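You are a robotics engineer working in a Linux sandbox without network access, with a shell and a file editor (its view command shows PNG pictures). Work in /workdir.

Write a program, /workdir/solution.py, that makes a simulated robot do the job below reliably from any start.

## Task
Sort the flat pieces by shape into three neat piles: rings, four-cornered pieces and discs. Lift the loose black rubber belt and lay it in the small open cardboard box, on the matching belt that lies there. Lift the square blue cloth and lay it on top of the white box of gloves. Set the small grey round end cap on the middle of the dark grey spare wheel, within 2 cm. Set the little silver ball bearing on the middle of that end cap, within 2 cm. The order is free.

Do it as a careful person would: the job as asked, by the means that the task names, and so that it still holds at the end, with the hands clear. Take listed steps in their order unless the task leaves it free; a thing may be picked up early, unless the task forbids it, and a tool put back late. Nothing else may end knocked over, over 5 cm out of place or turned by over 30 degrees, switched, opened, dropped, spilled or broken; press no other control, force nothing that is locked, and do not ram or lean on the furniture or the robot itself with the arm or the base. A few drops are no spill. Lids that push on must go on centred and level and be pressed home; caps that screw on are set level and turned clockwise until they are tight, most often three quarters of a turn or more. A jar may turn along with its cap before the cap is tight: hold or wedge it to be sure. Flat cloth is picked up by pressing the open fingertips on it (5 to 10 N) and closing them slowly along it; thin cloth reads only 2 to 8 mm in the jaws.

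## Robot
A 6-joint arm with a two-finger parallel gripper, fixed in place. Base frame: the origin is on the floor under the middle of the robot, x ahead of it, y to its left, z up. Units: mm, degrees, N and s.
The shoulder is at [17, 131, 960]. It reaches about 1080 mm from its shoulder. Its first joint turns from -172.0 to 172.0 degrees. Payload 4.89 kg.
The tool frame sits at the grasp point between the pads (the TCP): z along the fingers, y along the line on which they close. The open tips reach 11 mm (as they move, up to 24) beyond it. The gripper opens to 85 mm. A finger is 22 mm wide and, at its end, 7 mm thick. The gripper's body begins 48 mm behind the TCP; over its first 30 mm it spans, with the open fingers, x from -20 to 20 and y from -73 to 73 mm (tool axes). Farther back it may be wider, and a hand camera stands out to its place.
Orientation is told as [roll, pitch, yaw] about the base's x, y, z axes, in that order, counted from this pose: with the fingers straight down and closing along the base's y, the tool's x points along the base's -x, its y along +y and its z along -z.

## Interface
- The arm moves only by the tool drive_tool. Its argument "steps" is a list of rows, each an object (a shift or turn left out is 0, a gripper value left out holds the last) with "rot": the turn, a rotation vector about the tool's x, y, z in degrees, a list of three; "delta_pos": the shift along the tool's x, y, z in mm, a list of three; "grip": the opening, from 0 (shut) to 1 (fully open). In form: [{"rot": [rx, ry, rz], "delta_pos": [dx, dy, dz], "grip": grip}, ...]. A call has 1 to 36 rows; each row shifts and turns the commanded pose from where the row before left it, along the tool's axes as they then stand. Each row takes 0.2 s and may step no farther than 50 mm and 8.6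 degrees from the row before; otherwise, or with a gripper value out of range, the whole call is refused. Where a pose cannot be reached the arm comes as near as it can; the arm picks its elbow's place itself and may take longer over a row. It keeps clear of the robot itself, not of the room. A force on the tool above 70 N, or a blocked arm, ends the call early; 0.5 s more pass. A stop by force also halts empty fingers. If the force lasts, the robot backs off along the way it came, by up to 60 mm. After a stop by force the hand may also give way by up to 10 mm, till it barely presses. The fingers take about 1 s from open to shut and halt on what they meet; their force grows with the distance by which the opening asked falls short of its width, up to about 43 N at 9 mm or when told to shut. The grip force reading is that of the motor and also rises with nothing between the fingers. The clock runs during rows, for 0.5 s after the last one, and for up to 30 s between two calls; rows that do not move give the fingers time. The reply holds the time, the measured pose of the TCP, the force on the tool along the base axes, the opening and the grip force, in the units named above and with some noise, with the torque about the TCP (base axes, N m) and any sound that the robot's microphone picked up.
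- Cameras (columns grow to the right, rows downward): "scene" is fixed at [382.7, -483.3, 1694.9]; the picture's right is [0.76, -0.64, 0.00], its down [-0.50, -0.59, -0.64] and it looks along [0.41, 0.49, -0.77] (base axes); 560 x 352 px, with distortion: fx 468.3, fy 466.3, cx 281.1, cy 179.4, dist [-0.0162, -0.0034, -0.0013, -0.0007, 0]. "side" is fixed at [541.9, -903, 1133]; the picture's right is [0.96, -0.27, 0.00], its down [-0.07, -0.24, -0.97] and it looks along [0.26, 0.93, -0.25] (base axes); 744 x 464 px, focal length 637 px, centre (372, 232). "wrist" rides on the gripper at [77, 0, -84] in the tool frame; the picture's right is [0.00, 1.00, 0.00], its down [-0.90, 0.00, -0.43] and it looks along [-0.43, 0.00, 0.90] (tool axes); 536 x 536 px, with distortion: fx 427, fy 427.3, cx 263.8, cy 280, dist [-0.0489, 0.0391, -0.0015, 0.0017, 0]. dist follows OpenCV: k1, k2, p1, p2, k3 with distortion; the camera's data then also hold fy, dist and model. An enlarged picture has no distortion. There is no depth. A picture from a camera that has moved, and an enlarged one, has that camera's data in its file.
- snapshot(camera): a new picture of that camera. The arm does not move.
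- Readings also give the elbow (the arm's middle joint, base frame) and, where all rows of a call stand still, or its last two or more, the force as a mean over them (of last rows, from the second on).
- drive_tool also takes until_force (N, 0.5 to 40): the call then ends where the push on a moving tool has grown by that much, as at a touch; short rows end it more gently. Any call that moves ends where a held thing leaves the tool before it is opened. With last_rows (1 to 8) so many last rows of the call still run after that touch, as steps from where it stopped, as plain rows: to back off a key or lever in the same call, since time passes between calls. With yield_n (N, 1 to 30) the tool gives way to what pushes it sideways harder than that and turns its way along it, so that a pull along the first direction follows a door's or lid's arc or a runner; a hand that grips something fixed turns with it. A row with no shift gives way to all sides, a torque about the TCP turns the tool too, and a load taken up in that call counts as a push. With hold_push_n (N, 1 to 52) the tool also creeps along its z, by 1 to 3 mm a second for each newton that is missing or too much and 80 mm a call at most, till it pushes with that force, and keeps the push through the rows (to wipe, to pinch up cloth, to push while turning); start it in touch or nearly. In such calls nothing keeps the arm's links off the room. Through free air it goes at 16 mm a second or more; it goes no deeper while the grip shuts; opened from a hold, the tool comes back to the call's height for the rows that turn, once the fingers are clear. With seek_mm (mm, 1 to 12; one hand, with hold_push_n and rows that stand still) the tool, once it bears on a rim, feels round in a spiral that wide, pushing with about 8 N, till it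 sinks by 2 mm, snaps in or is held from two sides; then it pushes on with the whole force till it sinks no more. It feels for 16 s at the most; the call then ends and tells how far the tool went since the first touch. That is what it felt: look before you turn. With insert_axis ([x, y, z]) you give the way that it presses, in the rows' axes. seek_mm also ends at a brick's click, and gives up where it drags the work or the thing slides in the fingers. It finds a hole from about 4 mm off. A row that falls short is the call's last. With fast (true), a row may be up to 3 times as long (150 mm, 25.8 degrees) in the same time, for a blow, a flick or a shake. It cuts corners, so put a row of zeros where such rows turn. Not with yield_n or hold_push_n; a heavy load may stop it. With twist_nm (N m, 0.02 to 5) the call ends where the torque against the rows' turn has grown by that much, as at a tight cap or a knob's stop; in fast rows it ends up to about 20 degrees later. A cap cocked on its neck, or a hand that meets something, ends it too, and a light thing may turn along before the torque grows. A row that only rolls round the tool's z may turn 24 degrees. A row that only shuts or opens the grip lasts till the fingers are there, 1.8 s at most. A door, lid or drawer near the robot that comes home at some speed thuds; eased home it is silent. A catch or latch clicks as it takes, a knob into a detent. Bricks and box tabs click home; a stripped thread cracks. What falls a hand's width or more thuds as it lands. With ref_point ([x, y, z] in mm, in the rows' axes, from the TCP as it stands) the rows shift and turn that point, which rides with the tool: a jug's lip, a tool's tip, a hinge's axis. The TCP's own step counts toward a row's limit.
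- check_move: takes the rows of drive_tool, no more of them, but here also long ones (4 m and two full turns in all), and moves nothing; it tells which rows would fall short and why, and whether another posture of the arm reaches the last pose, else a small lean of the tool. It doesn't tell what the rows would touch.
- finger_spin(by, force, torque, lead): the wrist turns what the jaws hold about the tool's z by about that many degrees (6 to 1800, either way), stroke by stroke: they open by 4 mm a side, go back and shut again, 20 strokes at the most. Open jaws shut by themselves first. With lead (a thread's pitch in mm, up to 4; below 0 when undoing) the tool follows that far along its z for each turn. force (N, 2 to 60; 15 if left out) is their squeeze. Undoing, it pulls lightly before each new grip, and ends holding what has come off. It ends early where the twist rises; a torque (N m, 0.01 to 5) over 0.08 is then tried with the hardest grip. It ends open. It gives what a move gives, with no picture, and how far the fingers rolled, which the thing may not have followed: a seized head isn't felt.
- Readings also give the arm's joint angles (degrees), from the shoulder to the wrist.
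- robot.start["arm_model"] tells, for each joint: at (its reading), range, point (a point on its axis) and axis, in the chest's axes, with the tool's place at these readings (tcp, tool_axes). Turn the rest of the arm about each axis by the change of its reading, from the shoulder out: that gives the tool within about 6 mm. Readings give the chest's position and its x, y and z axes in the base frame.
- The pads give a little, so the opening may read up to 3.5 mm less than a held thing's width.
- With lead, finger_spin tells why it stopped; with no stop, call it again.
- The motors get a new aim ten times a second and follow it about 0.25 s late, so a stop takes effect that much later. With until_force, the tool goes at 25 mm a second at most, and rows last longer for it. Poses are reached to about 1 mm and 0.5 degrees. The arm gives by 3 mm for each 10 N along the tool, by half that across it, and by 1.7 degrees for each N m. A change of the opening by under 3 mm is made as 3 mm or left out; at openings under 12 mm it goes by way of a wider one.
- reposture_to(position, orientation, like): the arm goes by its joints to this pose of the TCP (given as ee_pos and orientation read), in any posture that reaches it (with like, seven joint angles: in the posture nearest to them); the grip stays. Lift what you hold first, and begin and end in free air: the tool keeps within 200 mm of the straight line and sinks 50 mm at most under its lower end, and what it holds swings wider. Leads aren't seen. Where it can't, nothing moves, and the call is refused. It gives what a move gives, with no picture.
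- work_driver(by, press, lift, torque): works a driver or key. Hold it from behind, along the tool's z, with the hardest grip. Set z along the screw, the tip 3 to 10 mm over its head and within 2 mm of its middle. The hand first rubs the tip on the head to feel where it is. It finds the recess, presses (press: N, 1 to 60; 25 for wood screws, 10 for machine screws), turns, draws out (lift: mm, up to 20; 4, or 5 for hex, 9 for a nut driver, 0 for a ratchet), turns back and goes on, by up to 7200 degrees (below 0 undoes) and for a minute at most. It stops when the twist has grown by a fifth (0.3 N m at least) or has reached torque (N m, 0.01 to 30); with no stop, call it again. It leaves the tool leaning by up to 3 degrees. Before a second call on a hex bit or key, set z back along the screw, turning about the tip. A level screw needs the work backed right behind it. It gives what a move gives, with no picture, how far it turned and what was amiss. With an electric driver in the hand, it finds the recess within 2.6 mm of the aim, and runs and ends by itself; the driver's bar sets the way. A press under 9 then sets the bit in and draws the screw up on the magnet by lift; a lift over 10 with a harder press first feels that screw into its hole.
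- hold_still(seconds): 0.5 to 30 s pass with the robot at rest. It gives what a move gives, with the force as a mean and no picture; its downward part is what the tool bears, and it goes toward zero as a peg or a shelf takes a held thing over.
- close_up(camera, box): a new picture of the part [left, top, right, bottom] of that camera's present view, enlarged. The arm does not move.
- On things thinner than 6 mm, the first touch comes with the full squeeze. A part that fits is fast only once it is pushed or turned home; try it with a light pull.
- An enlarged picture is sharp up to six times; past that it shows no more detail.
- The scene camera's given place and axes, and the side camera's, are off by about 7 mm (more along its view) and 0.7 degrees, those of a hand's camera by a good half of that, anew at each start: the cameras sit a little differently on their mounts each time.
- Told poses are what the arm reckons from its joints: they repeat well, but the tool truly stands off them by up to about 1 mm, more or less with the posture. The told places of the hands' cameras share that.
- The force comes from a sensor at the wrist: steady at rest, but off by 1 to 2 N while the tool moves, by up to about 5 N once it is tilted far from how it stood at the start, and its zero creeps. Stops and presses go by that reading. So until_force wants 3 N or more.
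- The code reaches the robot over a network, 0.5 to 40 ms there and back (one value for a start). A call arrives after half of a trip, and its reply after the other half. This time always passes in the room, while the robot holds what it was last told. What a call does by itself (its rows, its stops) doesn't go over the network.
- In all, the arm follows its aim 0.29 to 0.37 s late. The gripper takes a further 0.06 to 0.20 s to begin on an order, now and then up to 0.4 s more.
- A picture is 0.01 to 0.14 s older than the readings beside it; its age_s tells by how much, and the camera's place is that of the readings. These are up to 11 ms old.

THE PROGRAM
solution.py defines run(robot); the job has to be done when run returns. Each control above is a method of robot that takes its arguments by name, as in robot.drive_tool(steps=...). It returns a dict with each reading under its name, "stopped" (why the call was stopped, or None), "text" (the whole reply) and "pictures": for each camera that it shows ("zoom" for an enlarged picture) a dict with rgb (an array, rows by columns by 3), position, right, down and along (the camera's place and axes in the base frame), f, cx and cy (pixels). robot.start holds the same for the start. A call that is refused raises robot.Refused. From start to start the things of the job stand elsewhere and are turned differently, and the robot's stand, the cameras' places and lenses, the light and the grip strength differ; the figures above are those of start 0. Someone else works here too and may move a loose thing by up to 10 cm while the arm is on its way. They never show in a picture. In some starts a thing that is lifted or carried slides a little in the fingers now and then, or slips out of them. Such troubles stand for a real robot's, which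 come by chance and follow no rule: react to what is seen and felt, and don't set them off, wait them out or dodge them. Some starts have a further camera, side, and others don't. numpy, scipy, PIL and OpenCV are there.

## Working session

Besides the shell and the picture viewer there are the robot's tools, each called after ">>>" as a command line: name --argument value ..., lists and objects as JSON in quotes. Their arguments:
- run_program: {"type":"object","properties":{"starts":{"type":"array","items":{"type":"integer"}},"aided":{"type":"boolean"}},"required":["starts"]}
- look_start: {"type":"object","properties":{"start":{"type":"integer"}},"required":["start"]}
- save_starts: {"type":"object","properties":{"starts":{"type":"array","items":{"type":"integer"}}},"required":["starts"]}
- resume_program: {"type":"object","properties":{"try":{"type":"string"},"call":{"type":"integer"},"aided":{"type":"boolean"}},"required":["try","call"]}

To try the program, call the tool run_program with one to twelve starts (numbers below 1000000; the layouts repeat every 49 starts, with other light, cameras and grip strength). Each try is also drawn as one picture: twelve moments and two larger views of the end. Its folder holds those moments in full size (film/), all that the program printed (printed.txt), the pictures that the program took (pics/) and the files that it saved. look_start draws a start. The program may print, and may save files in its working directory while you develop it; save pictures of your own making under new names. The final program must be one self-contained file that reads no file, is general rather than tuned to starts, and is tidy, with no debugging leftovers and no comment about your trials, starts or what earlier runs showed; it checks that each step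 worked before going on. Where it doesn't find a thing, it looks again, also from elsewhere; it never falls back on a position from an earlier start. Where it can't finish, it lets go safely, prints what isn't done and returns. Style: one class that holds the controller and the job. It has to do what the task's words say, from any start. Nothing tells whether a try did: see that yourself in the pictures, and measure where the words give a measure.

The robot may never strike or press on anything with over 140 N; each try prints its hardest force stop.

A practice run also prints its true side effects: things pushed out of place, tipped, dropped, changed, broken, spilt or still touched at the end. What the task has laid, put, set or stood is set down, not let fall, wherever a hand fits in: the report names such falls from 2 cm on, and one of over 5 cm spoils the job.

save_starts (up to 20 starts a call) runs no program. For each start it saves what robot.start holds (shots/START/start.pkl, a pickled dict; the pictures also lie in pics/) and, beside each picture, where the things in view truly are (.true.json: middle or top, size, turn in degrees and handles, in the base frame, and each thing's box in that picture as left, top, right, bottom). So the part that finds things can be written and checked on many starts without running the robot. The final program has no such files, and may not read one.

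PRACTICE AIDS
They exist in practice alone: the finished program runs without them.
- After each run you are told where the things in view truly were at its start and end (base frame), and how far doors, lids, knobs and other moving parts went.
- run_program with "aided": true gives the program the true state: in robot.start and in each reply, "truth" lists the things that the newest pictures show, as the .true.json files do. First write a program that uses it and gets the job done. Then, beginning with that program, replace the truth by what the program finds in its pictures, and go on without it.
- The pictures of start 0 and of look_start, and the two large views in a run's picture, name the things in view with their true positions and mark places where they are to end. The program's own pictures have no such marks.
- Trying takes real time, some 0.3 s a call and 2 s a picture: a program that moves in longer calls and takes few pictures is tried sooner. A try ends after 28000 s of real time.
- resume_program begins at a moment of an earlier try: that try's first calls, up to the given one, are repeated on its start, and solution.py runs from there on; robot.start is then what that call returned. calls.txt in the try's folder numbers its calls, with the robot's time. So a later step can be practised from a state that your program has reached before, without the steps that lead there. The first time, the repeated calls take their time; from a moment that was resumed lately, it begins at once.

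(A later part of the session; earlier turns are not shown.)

View /workdir/v/scenes0.png

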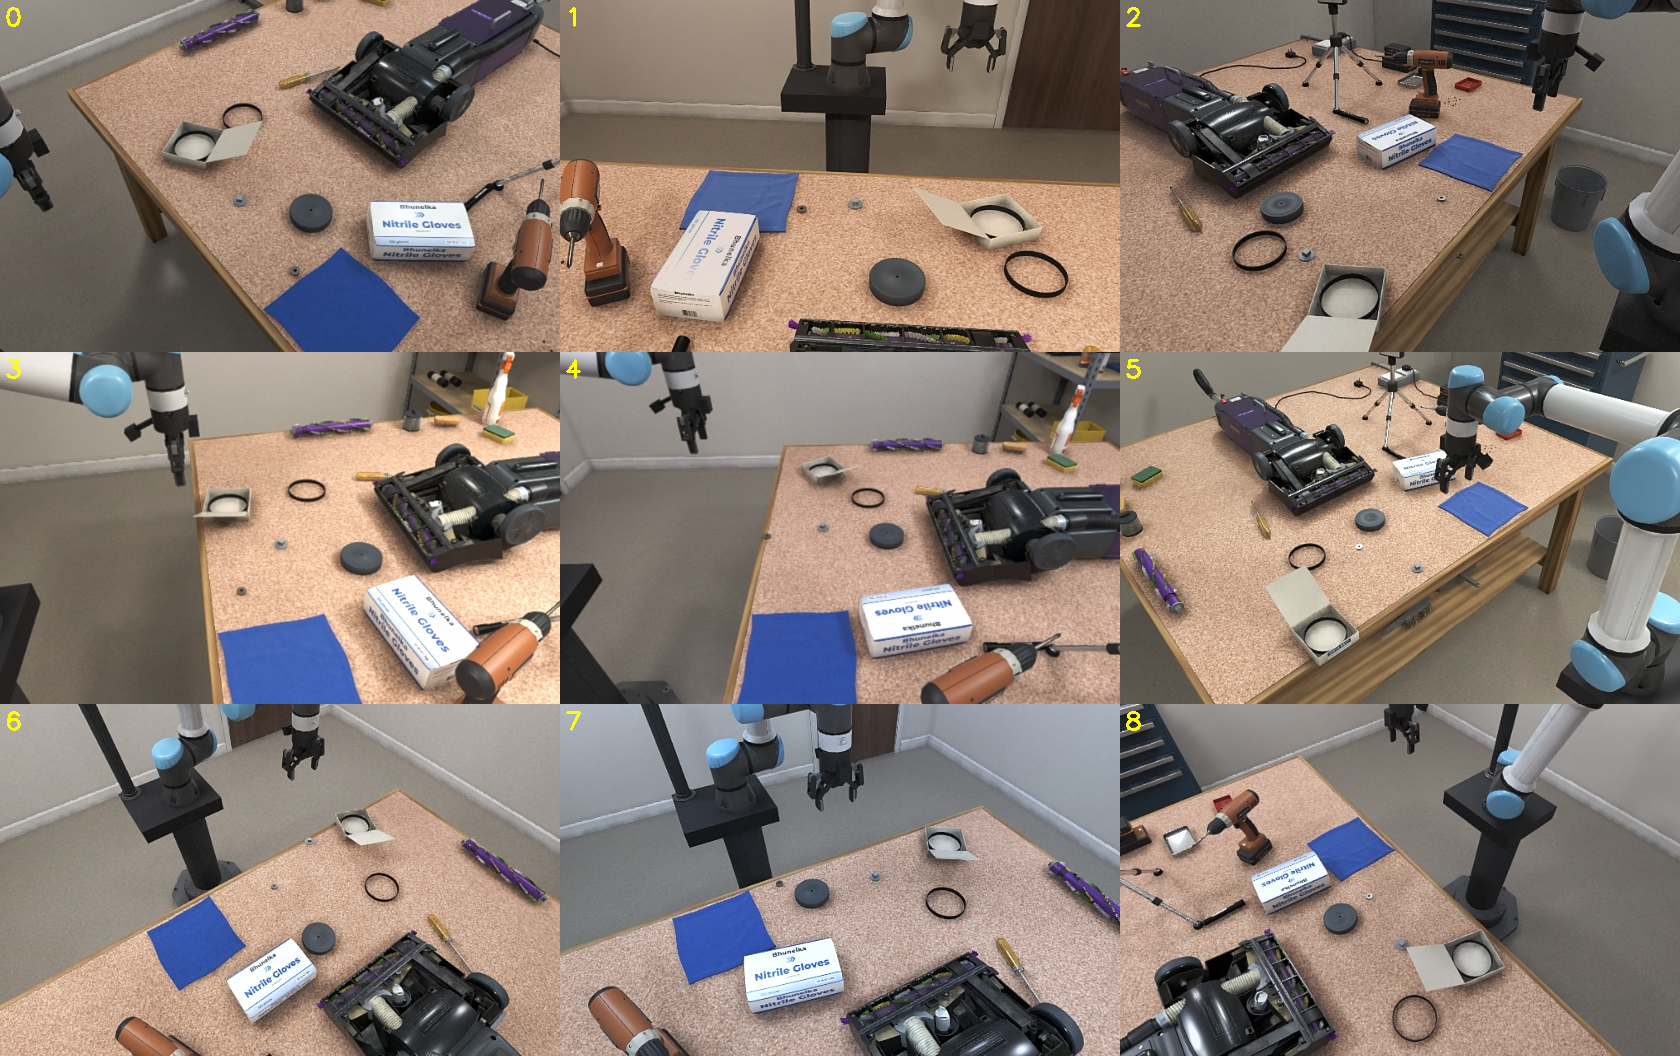

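View /workdir/v/scenes9.png

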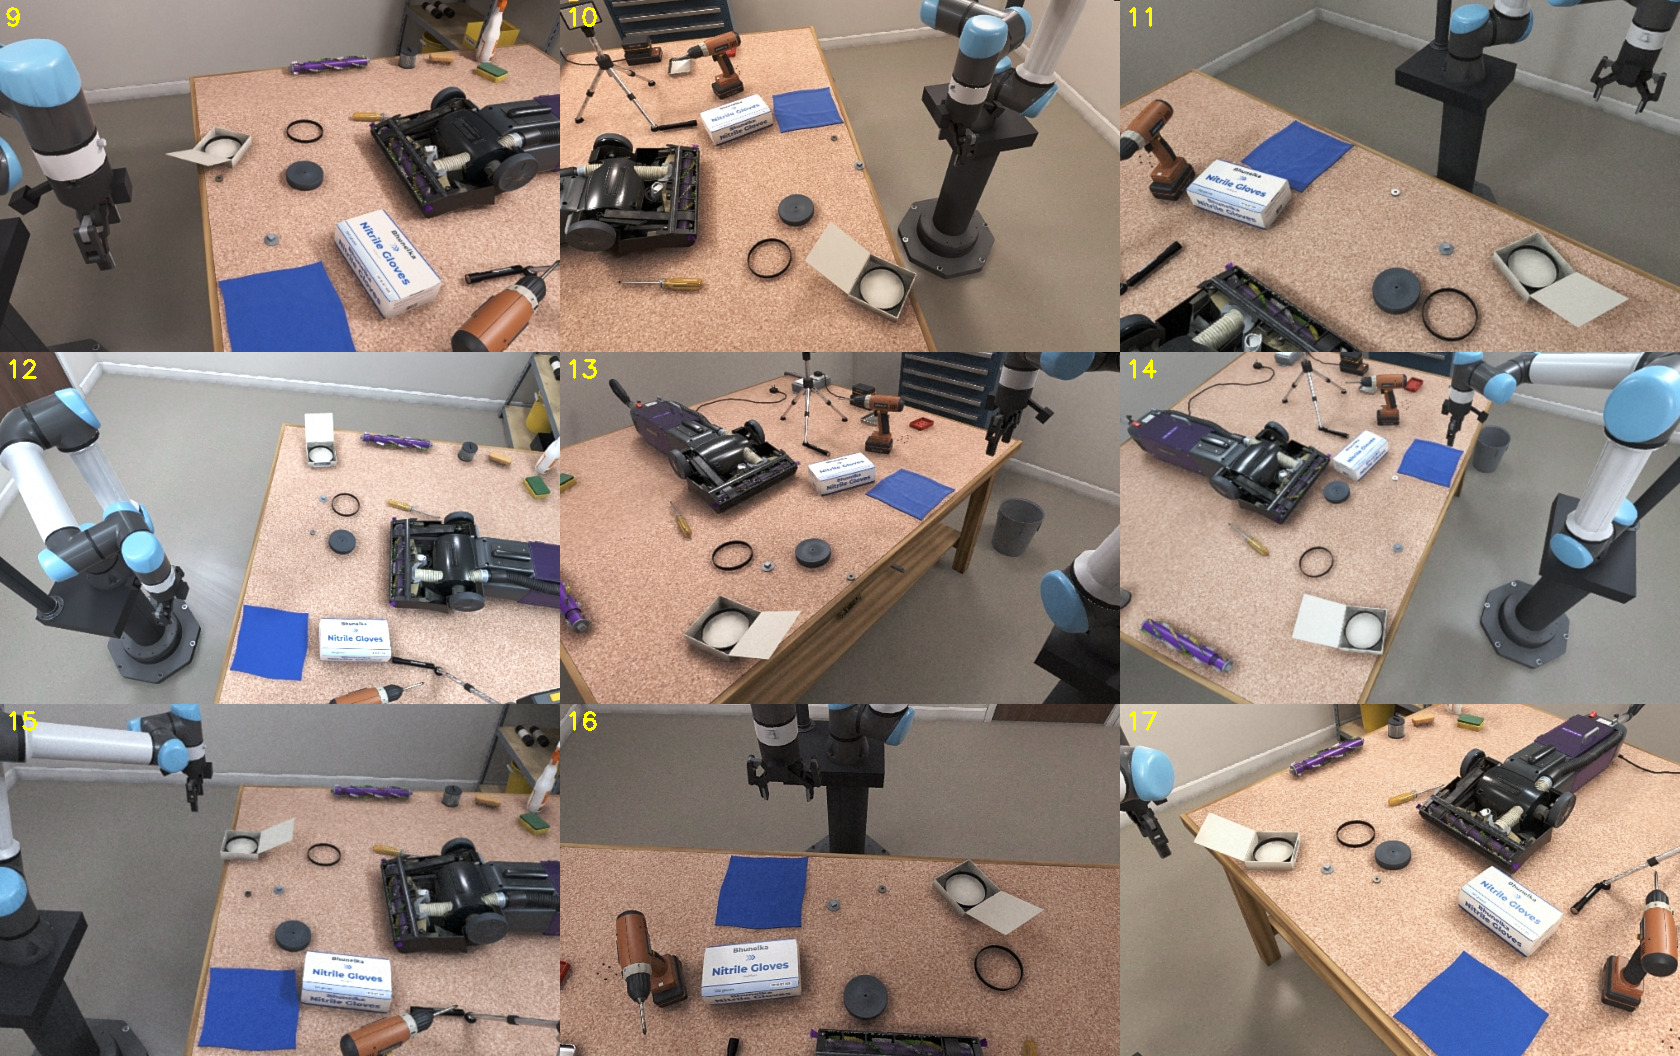

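View /workdir/v/scenes18.png

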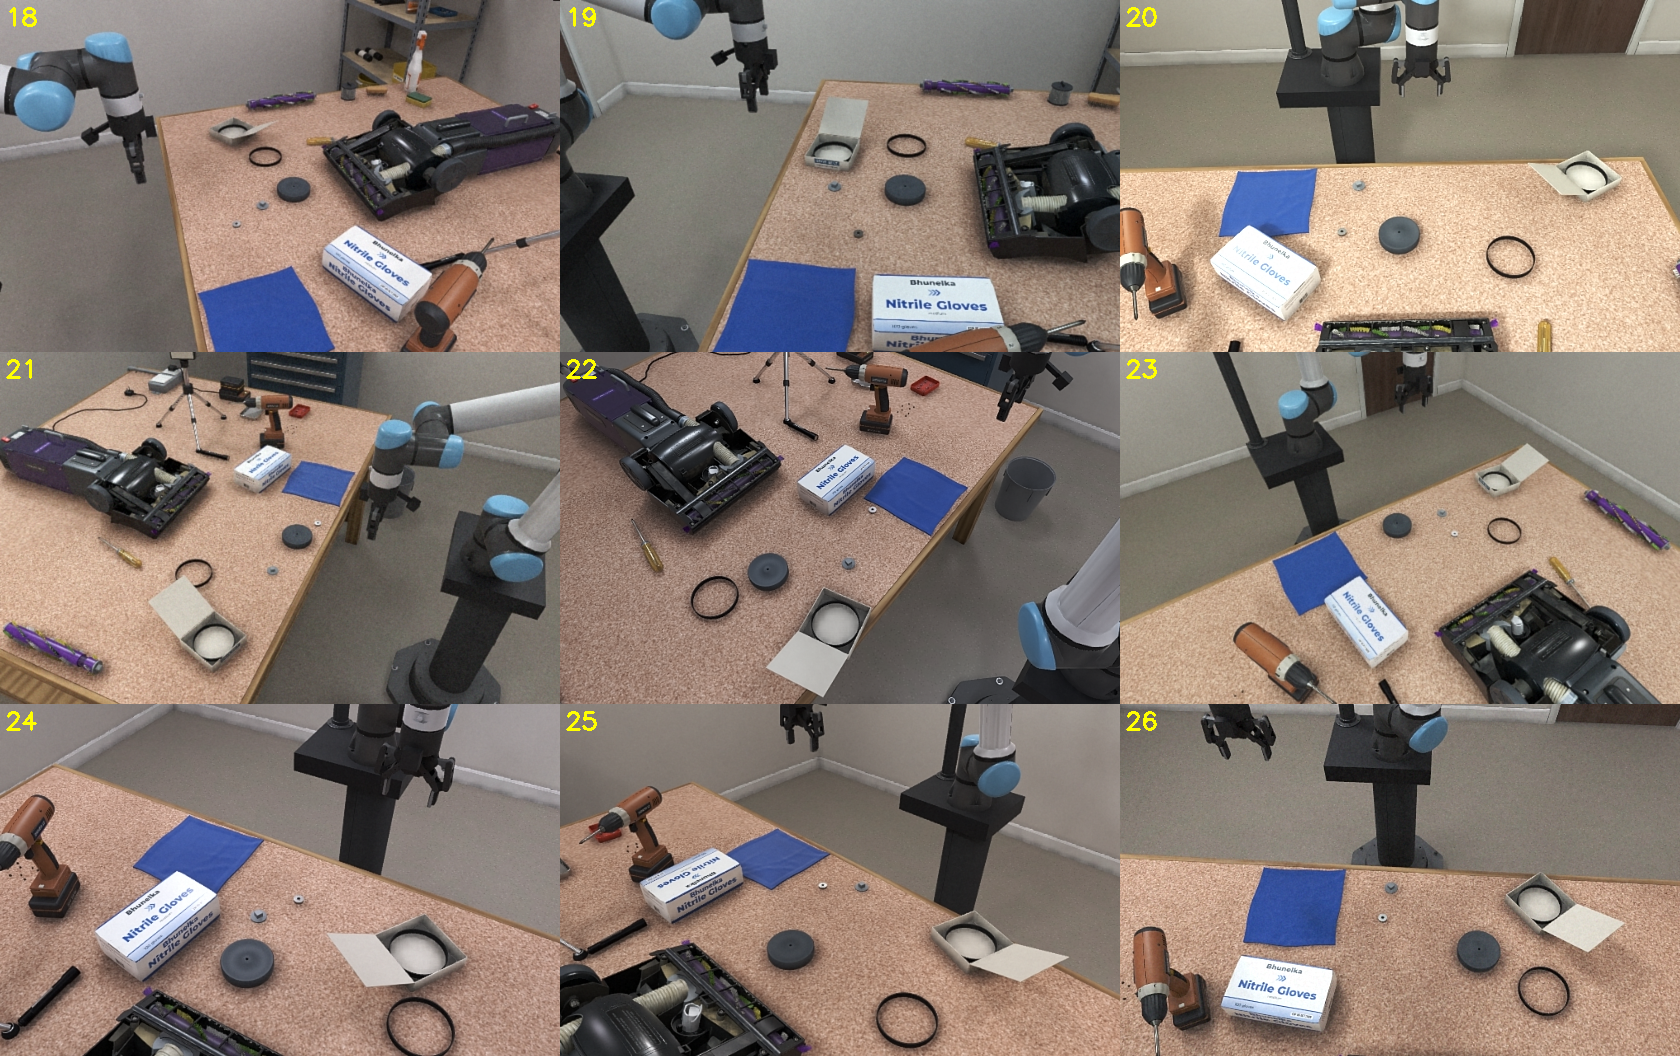

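```bash
cd /workdir; cat > /tmp/a.py <<'E'
import pickle, json, numpy as np, glob
T={}
for i in range(40):
    d={}
    for f in glob.glob(f'shots/{i}/pics/*.true.json'):
        for o in json.load(open(f))['things']:
            d[o['name']]=o
    T[i]=d
names=sorted({n for d in T.values() for n in d})
for n in names:
    c=np.array([d[n]['centre'] for d in T.values() if n in d])
    print(n,len(c),c.min(0),c.max(0), {tuple(d[n].get('size',[])) for d in T.values() if n in d})
for i in (1,3,14): 
    for n in ('belt box lid','belt box','boxed belt','brown cordless drill'):
        if n in T[i]: print(T[i][n])
import itertools
for a,b in itertools.combinations(['roll end cap','spare wheel','ball bearing','new belt','belt box','microfibre cloth','box of nitrile gloves'],2):
    ds=[np.linalg.norm(np.array(d[a]['centre'][:2])-d[b]['centre'][:2]) for d in T.values()]
    print(a,'|',b,round(min(ds)),int(np.argmin(ds)),round(max(ds)))
for i,d in T.items():
    s=pickle.load(open(f'shots/{i}/start.pkl','rb'))
    w=s['pictures']['wrist']
    print(i,list(s['pictures']), s['joint angles'], d['microfibre cloth']['centre'][:2], d['box of nitrile gloves']['centre'][:2], d['box of nitrile gloves']['yaw'], w['f'],w['cx'],w['cy'],w['dist'][:2])
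E
python3 /tmp/a.py
```

```text
ball bearing 40 [ 529. -115.  783.] [854. 296. 783.] {(23.0, 23.0, 7.0)}
belt box 40 [541. 270. 796.] [860. 705. 796.] {(125.0, 125.0, 32.0)}
belt box lid 14 [532. 244. 845.] [828. 597. 845.] {()}
box of nitrile gloves 40 [ 831. -271.  813.] [1005.  -36.  813.] {(215.0, 122.0, 66.0)}
boxed belt 14 [541. 323. 790.] [783. 554. 790.] {()}
brown cordless drill 4 [ 886. -387.  916.] [ 936. -336.  916.] {(126.0, 57.0, 180.0)}
brown-band battery 1 [ 955. -327.  811.] [ 955. -327.  811.] {(104.0, 66.0, 62.0)}
drill chuck 1 [1031. -292.  978.] [1031. -292.  978.] {()}
drill clutch ring 1 [1002. -306.  978.] [1002. -306.  978.] {()}
drill trigger 1 [ 973. -369.  934.] [ 973. -369.  934.] {()}
microfibre cloth 40 [ 632. -252.  783.] [ 732. -152.  783.] {()}
new belt 40 [825. 350. 786.] [925. 450. 786.] {()}
roll end cap 40 [513. -51. 788.] [845. 468. 788.] {(35.0, 35.0, 15.0)}
spare wheel 40 [607. -25. 791.] [994. 282. 791.] {(101.0, 101.0, 23.0)}
yellow direction slider 1 [ 909. -376.  951.] [ 909. -376.  951.] {()}
{'name': 'belt box lid', 'centre': [827.0, 247.0, 845.0], 'handles': [[847.0, 197.0, 876.0]], 'moves': 'turns', 'axis': [0.93, 0.37, 0.0], 'pivot': [806.0, 299.0, 813.0], 'now': 150.0, 'shut_open': [0.0, 150.0], 'box': [353, 187, 430, 240]}
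{'name': 'belt box', 'centre': [783.0, 357.0, 796.0], 'size': [125.0, 125.0, 32.0], 'yaw': -158.0, 'tilt': 0, 'foot_top_z': [780.0, 812.0], 'box': [399, 193, 483, 251]}
{'name': 'boxed belt', 'centre': [783.0, 357.0, 790.0], 'corners': [[838.0, 361.0, 796.0], [782.0, 412.0, 796.0], [728.0, 353.0, 796.0], [785.0, 302.0, 796.0]], 'top_z': 796.0, 'box': [410, 205, 465, 239]}
{'name': 'belt box lid', 'centre': [611.0, 244.0, 845.0], 'handles': [[601.0, 191.0, 876.0]], 'moves': 'turns', 'axis': [0.98, -0.19, 0.0], 'pivot': [622.0, 299.0, 813.0], 'now': 150.0, 'shut_open': [0.0, 150.0], 'box': [193, 160, 249, 165]}
{'name': 'belt box', 'centre': [634.0, 360.0, 796.0], 'size': [125.0, 125.0, 32.0], 'yaw': 169.0, 'tilt': 0, 'foot_top_z': [780.0, 812.0], 'box': [202, 136, 251, 169]}
{'name': 'boxed belt', 'centre': [634.0, 360.0, 790.0], 'corners': [[685.0, 339.0, 796.0], [658.0, 409.0, 796.0], [583.0, 381.0, 796.0], [610.0, 310.0, 796.0]], 'top_z': 796.0, 'box': [208, 141, 248, 160]}
{'name': 'belt box', 'centre': [625.0, 545.0, 796.0], 'size': [125.0, 125.0, 32.0], 'yaw': -73.0, 'tilt': 0, 'foot_top_z': [780.0, 812.0], 'box': [218, 253, 268, 302]}
{'name': 'brown cordless drill', 'centre': [936.0, -386.0, 916.0], 'size': [126.0, 57.0, 180.0], 'yaw': 25.0, 'tilt': 180, 'foot_top_z': [826.0, 1006.0], 'box': [256, 22, 287, 64]}
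roll end cap | spare wheel 113 18 407
roll end cap | ball bearing 52 33 469
roll end cap | new belt 94 12 448
roll end cap | belt box 144 19 621
roll end cap | microfibre cloth 198 16 628
roll end cap | box of nitrile gloves 196 24 603
spare wheel | ball bearing 97 17 459
spare wheel | new belt 119 11 389
spare wheel | belt box 215 26 617
spare wheel | microfibre cloth 248 15 559
spare wheel | box of nitrile gloves 189 6 469
ball bearing | new belt 164 5 537
ball bearing | belt box 126 9 675
ball bearing | microfibre cloth 138 0 470
ball bearing | box of nitrile gloves 141 22 544
new belt | belt box 148 1 354
new belt | microfibre cloth 632 0 632
new belt | box of nitrile gloves 465 29 624
belt box | microfibre cloth 479 22 859
belt box | box of nitrile gloves 445 22 898
microfibre cloth | box of nitrile gloves 212 11 289
0 ['scene', 'wrist', 'side'] [18.0, -12.8, 0.0, 123.0, 110.1, 90.0, 17.9] [732.0, -252.0] [986.0, -227.0] -41.0 427.0 263.8 280.0 [-0.0489  0.0391]
1 ['scene', 'wrist', 'side'] [22.5, 3.4, 0.0, 104.9, 108.5, 89.9, 22.6] [732.0, -202.0] [966.0, -200.0] -4.0 427.0 263.8 280.0 [-0.0489  0.0391]
2 ['scene', 'wrist', 'side'] [-45.1, -10.6, 0.0, 114.2, 103.7, 90.1, -45.0] [632.0, -252.0] [839.0, -172.0] 77.0 427.0 263.8 280.0 [-0.0489  0.0391]
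3 ['scene', 'wrist', 'side'] [7.0, 2.4, 0.0, 107.5, 109.9, 90.0, 7.0] [682.0, -202.0] [949.0, -186.0] -80.0 427.0 263.8 280.0 [-0.0489  0.0391]
4 ['scene', 'wrist', 'side'] [26.4, 2.3, 0.0, 102.1, 104.3, 89.9, 26.2] [732.0, -152.0] [977.0, -90.0] -171.0 427.0 263.8 280.0 [-0.0489  0.0391]
5 ['scene', 'wrist', 'side'] [-8.7, 5.4, 0.0, 92.2, 97.7, 90.0, -8.6] [732.0, -252.0] [1005.0, -229.0] -109.0 427.0 263.8 280.0 [-0.0489  0.0391]
6 ['scene', 'wrist', 'side'] [18.4, 3.6, 0.0, 99.7, 103.3, 89.9, 18.5] [682.0, -252.0] [927.0, -133.0] 90.0 427.0 263.8 280.0 [-0.0489  0.0391]
7 ['scene', 'wrist', 'side'] [5.3, 5.6, 0.0, 98.7, 104.3, 90.0, 5.3] [632.0, -202.0] [851.0, -78.0] 77.0 427.0 263.8 280.0 [-0.0489  0.0391]
8 ['scene', 'wrist', 'side'] [-56.5, -17.0, 0.0, 114.5, 97.5, 90.0, -56.5] [632.0, -202.0] [871.0, -160.0] -7.0 427.0 263.8 280.0 [-0.0489  0.0391]
9 ['scene', 'wrist', 'side'] [-44.1, -5.2, 0.0, 110.7, 105.5, 90.1, -44.1] [732.0, -252.0] [959.0, -181.0] -80.0 427.0 263.8 280.0 [-0.0489  0.0391]
10 ['scene', 'wrist', 'side'] [33.8, -3.1, 0.0, 107.2, 104.2, 90.0, 33.7] [632.0, -202.0] [877.0, -158.0] -161.0 427.0 263.8 280.0 [-0.0489  0.0391]
11 ['scene', 'wrist', 'side'] [50.4, 10.7, 0.0, 96.0, 106.6, 90.0, 50.3] [682.0, -202.0] [893.0, -187.0] 103.0 427.0 263.8 280.0 [-0.0489  0.0391]
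12 ['scene', 'wrist', 'side'] [-44.9, -11.9, 0.0, 108.9, 97.1, 90.1, -44.9] [682.0, -152.0] [942.0, -114.0] 8.0 427.0 263.8 280.0 [-0.0489  0.0391]
13 ['scene', 'wrist', 'side'] [-38.3, -10.4, 0.0, 109.7, 99.4, 90.0, -38.3] [732.0, -202.0] [958.0, -97.0] -113.0 427.0 263.8 280.0 [-0.0489  0.0391]
14 ['scene', 'wrist', 'side'] [-29.6, 9.9, 0.0, 102.3, 112.3, 90.0, -29.6] [682.0, -202.0] [950.0, -95.0] -102.0 427.0 263.8 280.0 [-0.0489  0.0391]
15 ['scene', 'wrist', 'side'] [32.2, 13.8, 0.0, 94.5, 108.3, 90.0, 32.2] [682.0, -152.0] [915.0, -88.0] -5.0 427.0 263.8 280.0 [-0.0489  0.0391]
16 ['scene', 'wrist', 'side'] [-26.1, 3.2, 0.0, 94.2, 97.5, 90.0, -26.0] [632.0, -202.0] [875.0, -180.0] 99.0 427.0 263.8 280.0 [-0.0489  0.0391]
17 ['scene', 'wrist', 'side'] [35.5, 5.5, 0.0, 104.6, 110.1, 90.0, 35.4] [682.0, -252.0] [940.0, -143.0] -92.0 427.0 263.8 280.0 [-0.0489  0.0391]
18 ['scene', 'wrist', 'side'] [0.7, 3.0, 0.0, 109.6, 112.7, 89.9, 0.7] [732.0, -202.0] [1003.0, -182.0] -67.0 427.0 263.8 280.0 [-0.0489  0.0391]
19 ['scene', 'wrist', 'side'] [11.8, 3.4, 0.0, 108.8, 112.3, 90.0, 11.8] [682.0, -202.0] [939.0, -197.0] 6.0 427.0 263.8 280.0 [-0.0489  0.0391]
20 ['scene', 'wrist', 'side'] [16.0, -2.1, 0.0, 113.9, 111.8, 90.1, 16.0] [632.0, -152.0] [866.0, -111.0] 56.0 427.0 263.8 280.0 [-0.0489  0.0391]
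21 ['scene', 'wrist', 'side'] [15.0, -14.0, 0.0, 121.4, 107.4, 90.0, 15.1] [682.0, -202.0] [897.0, -160.0] -103.0 427.0 263.8 280.0 [-0.0489  0.0391]
22 ['scene', 'wrist', 'side'] [-50.9, 4.4, 0.0, 95.1, 99.6, 90.0, -50.9] [632.0, -202.0] [831.0, -77.0] -91.0 427.0 263.8 280.0 [-0.0489  0.0391]
23 ['scene', 'wrist', 'side'] [28.0, -2.7, 0.0, 107.2, 104.4, 90.0, 28.0] [682.0, -202.0] [918.0, -160.0] 7.0 427.0 263.8 280.0 [-0.0489  0.0391]
24 ['scene', 'wrist', 'side'] [10.9, 4.4, 0.0, 107.8, 112.2, 90.0, 10.8] [682.0, -202.0] [917.0, -119.0] 171.0 427.0 263.8 280.0 [-0.0489  0.0391]
25 ['scene', 'wrist', 'side'] [-42.3, 11.1, 0.0, 89.4, 100.5, 90.0, -42.2] [732.0, -252.0] [975.0, -268.0] 1.0 427.0 263.8 280.0 [-0.0489  0.0391]
26 ['scene', 'wrist', 'side'] [-50.4, 0.5, 0.0, 97.2, 97.7, 90.1, -50.5] [682.0, -202.0] [926.0, -179.0] 84.0 427.0 263.8 280.0 [-0.0489  0.0391]
27 ['scene', 'wrist', 'side'] [-4.2, 5.9, 0.0, 96.9, 102.8, 90.0, -4.2] [682.0, -202.0] [908.0, -135.0] 68.0 427.0 263.8 280.0 [-0.0489  0.0391]
28 ['scene', 'wrist', 'side'] [37.8, 10.5, 0.0, 89.7, 100.2, 90.0, 37.8] [732.0, -202.0] [950.0, -150.0] -90.0 427.0 263.8 280.0 [-0.0489  0.0391]
29 ['scene', 'wrist', 'side'] [45.0, 12.7, 0.0, 94.9, 107.5, 89.9, 45.0] [682.0, -252.0] [919.0, -113.0] 2.0 427.0 263.8 280.0 [-0.0489  0.0391]
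30 ['scene', 'wrist', 'side'] [16.3, -0.2, 0.0, 107.1, 106.7, 89.7, 16.4] [632.0, -202.0] [906.0, -132.0] -87.0 427.0 263.8 280.0 [-0.0489  0.0391]
31 ['scene', 'wrist', 'side'] [-53.7, 4.1, 0.0, 106.4, 110.4, 90.0, -53.8] [732.0, -252.0] [991.0, -271.0] -8.0 427.0 263.8 280.0 [-0.0489  0.0391]
32 ['scene', 'wrist', 'side'] [50.7, 7.9, 0.0, 88.5, 96.5, 90.0, 50.7] [732.0, -202.0] [925.0, -112.0] 89.0 427.0 263.8 280.0 [-0.0489  0.0391]
33 ['scene', 'wrist', 'side'] [-26.7, 12.1, 0.0, 95.7, 107.8, 90.0, -26.7] [682.0, -152.0] [912.0, -163.0] 0.0 427.0 263.8 280.0 [-0.0489  0.0391]
34 ['scene', 'wrist', 'side'] [-41.0, -6.9, 0.0, 118.4, 111.6, 90.0, -41.0] [732.0, -252.0] [976.0, -213.0] -164.0 427.0 263.8 280.0 [-0.0489  0.0391]
35 ['scene', 'wrist', 'side'] [33.5, -9.5, 0.0, 107.2, 97.6, 90.0, 33.5] [732.0, -152.0] [980.0, -113.0] 155.0 427.0 263.8 280.0 [-0.0489  0.0391]
36 ['scene', 'wrist', 'side'] [-9.1, 1.7, 0.0, 107.6, 109.2, 90.0, -9.2] [682.0, -152.0] [921.0, -36.0] -83.0 427.0 263.8 280.0 [-0.0489  0.0391]
37 ['scene', 'wrist', 'side'] [-49.2, -14.3, 0.0, 117.1, 102.8, 90.2, -49.1] [632.0, -202.0] [881.0, -108.0] 110.0 427.0 263.8 280.0 [-0.0489  0.0391]
38 ['scene', 'wrist', 'side'] [19.5, 2.8, 0.0, 103.2, 106.1, 90.0, 19.4] [632.0, -202.0] [858.0, -138.0] -98.0 427.0 263.8 280.0 [-0.0489  0.0391]
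39 ['scene', 'wrist', 'side'] [33.1, -13.1, 0.0, 116.2, 103.2, 90.0, 33.1] [732.0, -252.0] [972.0, -224.0] -4.0 427.0 263.8 280.0 [-0.0489  0.0391]
```

```bash
cd /workdir; mkdir -p dev; cat > dev/base.py <<'E'
import numpy as np, cv2, json, pickle
from scipy.spatial.transform import Rotation as Rot

R0 = np.diag([-1.0, 1.0, -1.0])

def orient(yaw=0.0, lean=0.0, heading=0.0):
    h = np.radians(heading)
    axis = np.array([np.sin(h), -np.cos(h), 0.0])
    return Rot.from_rotvec(axis*np.radians(lean)).as_matrix() @ Rot.from_euler('z', yaw, degrees=True).as_matrix() @ R0

class Base:
    def __init__(s, robot):
        s.robot = robot
        s.truth = {}
        s.grip = 1.0
        s.take(robot.start)
    def take(s, r):
        s.last = r
        s.p = np.array(r['ee_pos'], float)
        s.R = Rot.from_euler('xyz', r['orientation'], degrees=True).as_matrix() @ R0
        t = r.get('truth')
        if t:
            if isinstance(t, dict): t = t.get('things', t)
            for o in t: s.truth[o['name']] = o
        return r
    def rows(s, way, step=40, turn=8):
        p, R = s.p, s.R
        out = []
        for q, S in way:
            q = np.array(q, float)
            rv = Rot.from_matrix(R.T @ S).as_rotvec()
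            n = max(1, int(np.ceil(max(np.linalg.norm(q-p)/step, np.degrees(np.linalg.norm(rv))/turn))))
            for k in range(n):
                Rk = R @ Rot.from_rotvec(rv*k/n).as_matrix()
                out.append(dict(rot=np.degrees(rv/n).tolist(), delta_pos=(Rk.T @ (q-p)/n).tolist(), grip=s.grip))
            p, R = q, S
        return out
    def go(s, q, S=None, step=40, **kw):
        S = s.R if S is None else S
        rows = s.rows([(q, S)], step)
        for k in range(0, len(rows), 36):
            r = s.take(s.robot.drive_tool(steps=rows[k:k+36], **kw))
            if r['stopped']: break
        print('go', np.round(q,1), '->', s.p, r['orientation'], 'F', r['wrist_force'], 'w', r['grip_width'], r['gripper_force'], r['stopped'], list(r.get('pictures',{})), r['time_s'])
        return r
    def setgrip(s, g, n=1, **kw):
        s.grip = g
        r = s.take(s.robot.drive_tool(steps=[dict(grip=g)]*n, **kw))
        print('grip', g, s.p, 'F', r['wrist_force'], 'w', r['grip_width'], r['gripper_force'], r['stopped'], r['time_s'])
        return r
    def snap(s, cam='wrist'):
        return s.take(s.robot.snapshot(camera=cam))['pictures'][cam]
    def zoom(s, cam, box):
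        return s.take(s.robot.close_up(camera=cam, box=box))['pictures']['zoom']
E
cat > dev/explore1.py <<'E'
def run(robot):
    b = Base(robot)
    print(robot.start.keys(), type(robot.start['truth']))
    r = b.go([b.p[0], b.p[1], 1150], orient())
    print(r['text'])
    log = []
    for y in (-200, 150, 480):
        b.go([560, y, 1150], orient())
        log.append((b.last, b.snap()))
    print(b.last['text'], b.last.keys())
    for n in ('roll end cap', 'ball bearing', 'spare wheel', 'belt box', 'new belt'):
        c = np.array(b.truth[n]['centre'])
        far = np.hypot(c[0]-60, c[1])
        b.go([min(c[0]-30, 830), c[1], 930], orient())
        log.append((b.last, b.snap()))
        if n in ('roll end cap', 'ball bearing'):
            b.go([c[0], c[1], 850], orient())
            log.append((b.last, b.snap()))
            z = b.zoom('wrist', [168, 200, 368, 400])
            print({k: v for k, v in z.items() if k != 'rgb'}, z['rgb'].shape)
            b.go([c[0], c[1], 930], orient())
    print(robot.check_move(steps=b.rows([([1000, 400, 930], orient())]))['text'])
    pickle.dump(log, open('log.pkl', 'wb'))
E
cat dev/base.py dev/explore1.py > solution.py
```

```text
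(no output)
```

>>> run_program --starts '[0]' --aided true

```text
start 0: the program crashed; ended at 5 s after 3 calls; force stops 0; side effects: none; picture: runs/003_start0/film.png
truly, at the start (base frame, mm): roll end cap middle [744.0, 118.0, 788.0], turned -142.0 degrees; spare wheel middle [847.0, -25.0, 791.0], turned -23.0 degrees; ball bearing middle [720.0, -115.0, 783.0], turned -3.0 degrees; new belt middle [925.0, 350.0, 786.0]; belt box middle [756.0, 337.0, 796.0], turned -148.0 degrees; microfibre cloth middle [732.0, -252.0, 783.0], its own corners [[612.0, -140.0, 783.0], [618.0, -364.0, 784.0], [845.0, -359.0, 783.0], [838.0, -135.0, 784.0]], 100% lying open; box of nitrile gloves middle [986.0, -227.0, 813.0], turned -41.0 degrees; boxed belt middle [756.0, 337.0, 790.0]
truly, at the end (base frame, mm): roll end cap middle [744.0, 118.0, 788.0], turned -142.0 degrees; spare wheel middle [847.0, -25.0, 791.0], turned -23.0 degrees; ball bearing middle [720.0, -115.0, 783.0], turned -3.0 degrees; new belt middle [925.0, 350.0, 786.0]; belt box middle [756.0, 337.0, 796.0], turned -148.0 degrees; microfibre cloth middle [732.0, -252.0, 783.0], its own corners [[612.0, -140.0, 783.0], [618.0, -364.0, 784.0], [845.0, -359.0, 783.0], [838.0, -135.0, 784.0]], 100% lying open; box of nitrile gloves middle [986.0, -227.0, 813.0], turned -41.0 degrees
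dict_keys(['stopped', 'text', 'time_s', 'ee_pos', 'orientation', 'wrist_force', 'torque', 'grip_width', 'gripper_force', 'joint angles', 'elbow', 'chest position', 'chest axes', 'truth', 'pictures', 'arm_model']) <class 'list'>
go [ 374.1  242.8 1150. ] -> [ 373.4  242.5 1149.8] [0.0, -0.1, 0.1] F [-0.2, 0.0, 0.1] w 85.2 0.1 None [] 1.5
time_s: 1.5
ee_pos: [373.4, 242.5, 1149.8]
orientation: [0.0, -0.1, 0.1]
wrist_force: [-0.2, 0.0, 0.1]
torque: [0.0, -0.03, -0.03]
grip_width: 85.2
gripper_force: 0.1
joint angles: [18.0, -16.2, 0.0, 102.8, 86.6, 90.0, 17.8]
elbow: [-55.0, -29.9, 1368.0]
joints allow a turn about the tool's z of: [150.0, -190.0]
chest position: [-0.0, 0.1, 960.2]
chest axes: [[1.0, 0.0, 0.0], [0.0, 1.0, 0.0], [0.0, 0.0, 1.0]]
go [ 560 -200 1150] -> [ 559.1 -199.8 1149.8] [0.2, 0.1, 0.1] F [-0.4, -0.2, -0.7] w 85.2 0.0 None [] 4.8
Traceback (most recent call last):
  File "solution.py", line 63, in run
    log.append((b.last, b.snap()))
                        ~~~~~~^^
  File "solution.py", line 52, in snap
    return s.take(s.robot.snapshot(camera=cam))['pictures'][cam]
           ~~~~~~^^^^^^^^^^^^^^^^^^^^^^^^^^^^^^
  File "solution.py", line 19, in take
    s.p = np.array(r['ee_pos'], float)
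                   ~^^^^^^^^^^
KeyError: 'ee_pos'
```

```bash
cd /workdir; python3 - <<'E'
s=open('dev/base.py').read()
s=s.replace("""        s.last = r
        s.p = np.array(r['ee_pos'], float)
        s.R = Rot.from_euler('xyz', r['orientation'], degrees=True).as_matrix() @ R0
""","""        if 'ee_pos' in r:
            s.last = r
            s.p = np.array(r['ee_pos'], float)
            s.R = Rot.from_euler('xyz', r['orientation'], degrees=True).as_matrix() @ R0
        else:
            s.lastpic = r
""")
open('dev/base.py','w').write(s)
s=open('dev/explore1.py').read()
s=s.replace("print(b.last['text'], b.last.keys())","print(b.lastpic['text'], b.lastpic.keys())")
open('dev/explore1.py','w').write(s)
E
cat dev/base.py dev/explore1.py > solution.py
```

```text
(no output)
```

>>> run_program --starts '[0]' --aided true

```text
start 0: the program ran to its end; ended at 26 s after 26 calls; force stops 0; side effects: none; picture: runs/004_start0/film.png
truly, at the start (base frame, mm): roll end cap middle [744.0, 118.0, 788.0], turned -142.0 degrees; spare wheel middle [847.0, -25.0, 791.0], turned -23.0 degrees; ball bearing middle [720.0, -115.0, 783.0], turned -3.0 degrees; new belt middle [925.0, 350.0, 786.0]; belt box middle [756.0, 337.0, 796.0], turned -148.0 degrees; microfibre cloth middle [732.0, -252.0, 783.0], its own corners [[612.0, -140.0, 783.0], [618.0, -364.0, 784.0], [845.0, -359.0, 783.0], [838.0, -135.0, 784.0]], 100% lying open; box of nitrile gloves middle [986.0, -227.0, 813.0], turned -41.0 degrees; boxed belt middle [756.0, 337.0, 790.0]
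truly, at the end (base frame, mm): roll end cap middle [744.0, 118.0, 788.0], turned -142.0 degrees; spare wheel middle [847.0, -25.0, 791.0], turned -23.0 degrees; ball bearing middle [720.0, -115.0, 783.0], turned -3.0 degrees; new belt middle [925.0, 350.0, 786.0]; belt box middle [756.0, 337.0, 796.0], turned -148.0 degrees; microfibre cloth middle [732.0, -252.0, 783.0], its own corners [[612.0, -140.0, 783.0], [618.0, -364.0, 784.0], [845.0, -359.0, 783.0], [838.0, -135.0, 784.0]], 100% lying open; box of nitrile gloves middle [986.0, -227.0, 813.0], turned -41.0 degrees; belt box lid middle [820.0, 237.0, 845.0], turned to 150.0 degrees (shut 0.0, open 150.0); boxed belt middle [756.0, 337.0, 790.0]; amber screwdriver middle [1196.0, 364.0, 792.0], turned -104.0 degrees; worn brush roll middle [1136.0, 100.0, 820.0], turned -90.0 degrees; black sole plate middle [1212.0, 100.0, 861.0], turned -90.0 degrees; worn bristle barrel middle [1136.0, 91.0, 820.0], turned to -0.0 degrees (shut 0.0, open 360.0); stretched belt middle [1217.0, 209.0, 833.0]
truly, parts that move: belt box lid turns from 0 (shut) to 150 (open) degrees: 150 at the start, 150 to 150 on the way, 150 at the end; worn bristle barrel turns from 0 (shut) to 360 (open) degrees: -0 at the start, -0 to -0 on the way, -0 at the end; yellow direction slider slides from -5 (shut) to 5 (open) mm: 0 at the start, 0 to 0 on the way, 0 at the end; drill clutch ring turns from 0 (shut) to 120 (open) degrees: 60 at the start, 60 to 60 on the way, 60 at the end; white height cam turns from 0 (shut) to 180 (open) degrees: 0 at the start, 0 to 0 on the way, 0 at the end
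49.6] [0.0, 0.0, 0.1] F [-0.3, 0.1, 0.3] w 85.2 0.0 None [] 1.5
time_s: 1.5
ee_pos: [373.9, 243.2, 1149.6]
orientation: [0.0, 0.0, 0.1]
wrist_force: [-0.3, 0.1, 0.3]
torque: [-0.01, -0.04, -0.02]
grip_width: 85.2
gripper_force: 0.0
joint angles: [18.0, -16.1, 0.0, 102.7, 86.7, 90.0, 17.9]
elbow: [-54.1, -29.9, 1367.8]
joints allow a turn about the tool's z of: [150.0, -190.0]
chest position: [-0.0, 0.1, 960.2]
chest axes: [[1.0, 0.0, 0.0], [0.0, 1.0, 0.0], [0.0, 0.0, 1.0]]
go [ 560 -200 1150] -> [ 559.6 -200.4 1150.2] [0.1, 0.1, 0.1] F [-0.3, 0.1, -1.1] w 85.2 0.2 None [] 4.9
go [ 560  150 1150] -> [ 561.2  150.3 1149.3] [-0.2, 0.1, 0.1] F [-0.6, 0.2, -0.4] w 85.2 0.1 None [] 7.4
go [ 560  480 1150] -> [ 561.   479.2 1149.6] [-0.1, -0.2, -0.4] F [-0.7, 0.2, 0.0] w 85.2 0.0 None [] 10.0
taken dict_keys(['stopped', 'text', 'taken', 'truth', 'pictures'])
go [714. 118. 930.] -> [714.9 118.4 929.4] [0.4, 0.1, 0.1] F [0.5, 0.3, 0.2] w 85.2 0.1 None [] 13.2
go [744. 118. 850.] -> [744.4 118.2 850.5] [-0.1, -0.1, 0.1] F [-0.5, -0.4, -0.1] w 85.2 0.1 None [] 14.6
{'position': array([667.6, 117.9, 934.4]), 'right': array([-2.e-04,  1.e+00,  1.e-04]), 'down': array([9.010e-01, 1.000e-04, 4.339e-01]), 'along': array([ 4.339e-01,  2.000e-04, -9.010e-01]), 'f': 1137.1, 'cx': 257.1, 'cy': 213.7, 'age_s': 0.04} (536, 536, 3)
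go [744. 118. 930.] -> [743.  118.1 929.7] [0.0, -0.2, 0.1] F [-0.7, 0.1, -0.3] w 85.2 0.0 None [] 15.8
go [ 690. -115.  930.] -> [ 689.6 -114.3  930.6] [-0.1, 0.0, -0.4] F [-0.3, 0.3, 0.0] w 85.2 0.0 None [] 17.7
go [ 720. -115.  850.] -> [ 720.3 -115.2  850.2] [0.1, 0.5, 0.1] F [-0.2, 0.3, -0.1] w 85.2 0.1 None [] 19.1
{'position': array([ 644.4, -115.5,  935.1]), 'right': array([-0.0011,  1.    ,  0.0016]), 'down': array([9.055e-01, 4.000e-04, 4.243e-01]), 'along': array([ 0.4243,  0.0019, -0.9055]), 'f': 1137.1, 'cx': 257.1, 'cy': 213.7, 'age_s': 0.022} (536, 536, 3)
go [ 720. -115.  930.] -> [ 719.4 -114.2  929.9] [-0.1, -0.2, 0.1] F [-0.1, -0.2, -0.4] w 85.2 0.1 None [] 20.5
go [817. -25. 930.] -> [817.1 -25.4 929.6] [-0.1, -0.1, 0.1] F [-0.4, -0.2, 0.5] w 85.2 0.1 None [] 22.0
go [726. 337. 930.] -> [726.1 337.  930.9] [-0.1, 0.1, 0.0] F [-0.4, 0.5, -0.1] w 85.2 0.0 None [] 24.8
go [830. 350. 930.] -> [830.1 349.5 929.8] [0.0, 0.2, 0.1] F [-0.1, 0.3, 0.2] w 85.2 0.0 None [] 26.1
would fall short: row 2, 3, 4, 5 (row 2: joint 3 at its end (1 is at the shoulder); short by 16.0 mm and 0.0 degrees; no clear posture reaches the last pose from here)
```

```bash
cd /workdir; ls runs/004_start0 runs/004_start0/pics; cat runs/004_start0/calls.txt | cut -c1-150 | head -30; cat > dev/mont.py <<'E'
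import sys, cv2, numpy as np
out, cols, scale = sys.argv[1], int(sys.argv[2]), float(sys.argv[3])
ims=[]
for f in sys.argv[4:]:
    im=cv2.imread(f)
    im=cv2.resize(im,None,fx=scale,fy=scale,interpolation=cv2.INTER_AREA)
    cv2.putText(im,'/'.join(f.split('/')[1:2]+f.split('/')[-1:])[:-4],(3,14),0,0.45,(0,255,255),1)
    ims.append(im)
H=max(i.shape[0] for i in ims); W=max(i.shape[1] for i in ims)
ims=[cv2.copyMakeBorder(i,0,H-i.shape[0],0,W-i.shape[1],0) for i in ims]
while len(ims)%cols: ims.append(np.zeros_like(ims[0]))
cv2.imwrite(out,np.vstack([np.hstack(ims[k:k+cols]) for k in range(0,len(ims),cols)]))
E
python3 dev/mont.py v/a.png 4 0.85 runs/004_start0/pics/*.png
```

```text
runs/004_start0:
calls.txt
film
film.png
log.pkl
pics
printed.txt
solution.py

runs/004_start0/pics:
000_scene.json
000_scene.png
000_side.json
000_side.png
000_wrist.json
000_wrist.png
003_wrist.json
003_wrist.png
006_wrist.json
006_wrist.png
008_wrist.json
008_wrist.png
011_wrist.json
011_wrist.png
013_wrist.json
013_wrist.png
014_zoom.json
014_zoom.png
017_wrist.json
017_wrist.png
020_wrist.json
020_wrist.png
021_zoom.json
021_zoom.png
024_wrist.json
024_wrist.png
027_wrist.json
027_wrist.png
029_wrist.json
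029_wrist.png
1 1.5 s drive_tool
2 4.9 s drive_tool
3 4.9 s snapshot
4 7.4 s drive_tool
5 7.5 s snapshot
6 10.0 s drive_tool
7 10.0 s snapshot
8 13.2 s drive_tool
9 13.2 s snapshot
10 14.6 s drive_tool
11 14.6 s snapshot
12 14.6 s close_up
13 15.8 s drive_tool
14 17.7 s drive_tool
15 17.7 s snapshot
16 19.1 s drive_tool
17 19.1 s snapshot
18 19.2 s close_up
19 20.5 s drive_tool
20 22.0 s drive_tool
21 22.0 s snapshot
22 24.8 s drive_tool
23 24.8 s snapshot
24 26.1 s drive_tool
25 26.2 s snapshot
26 26.2 s check_move
```

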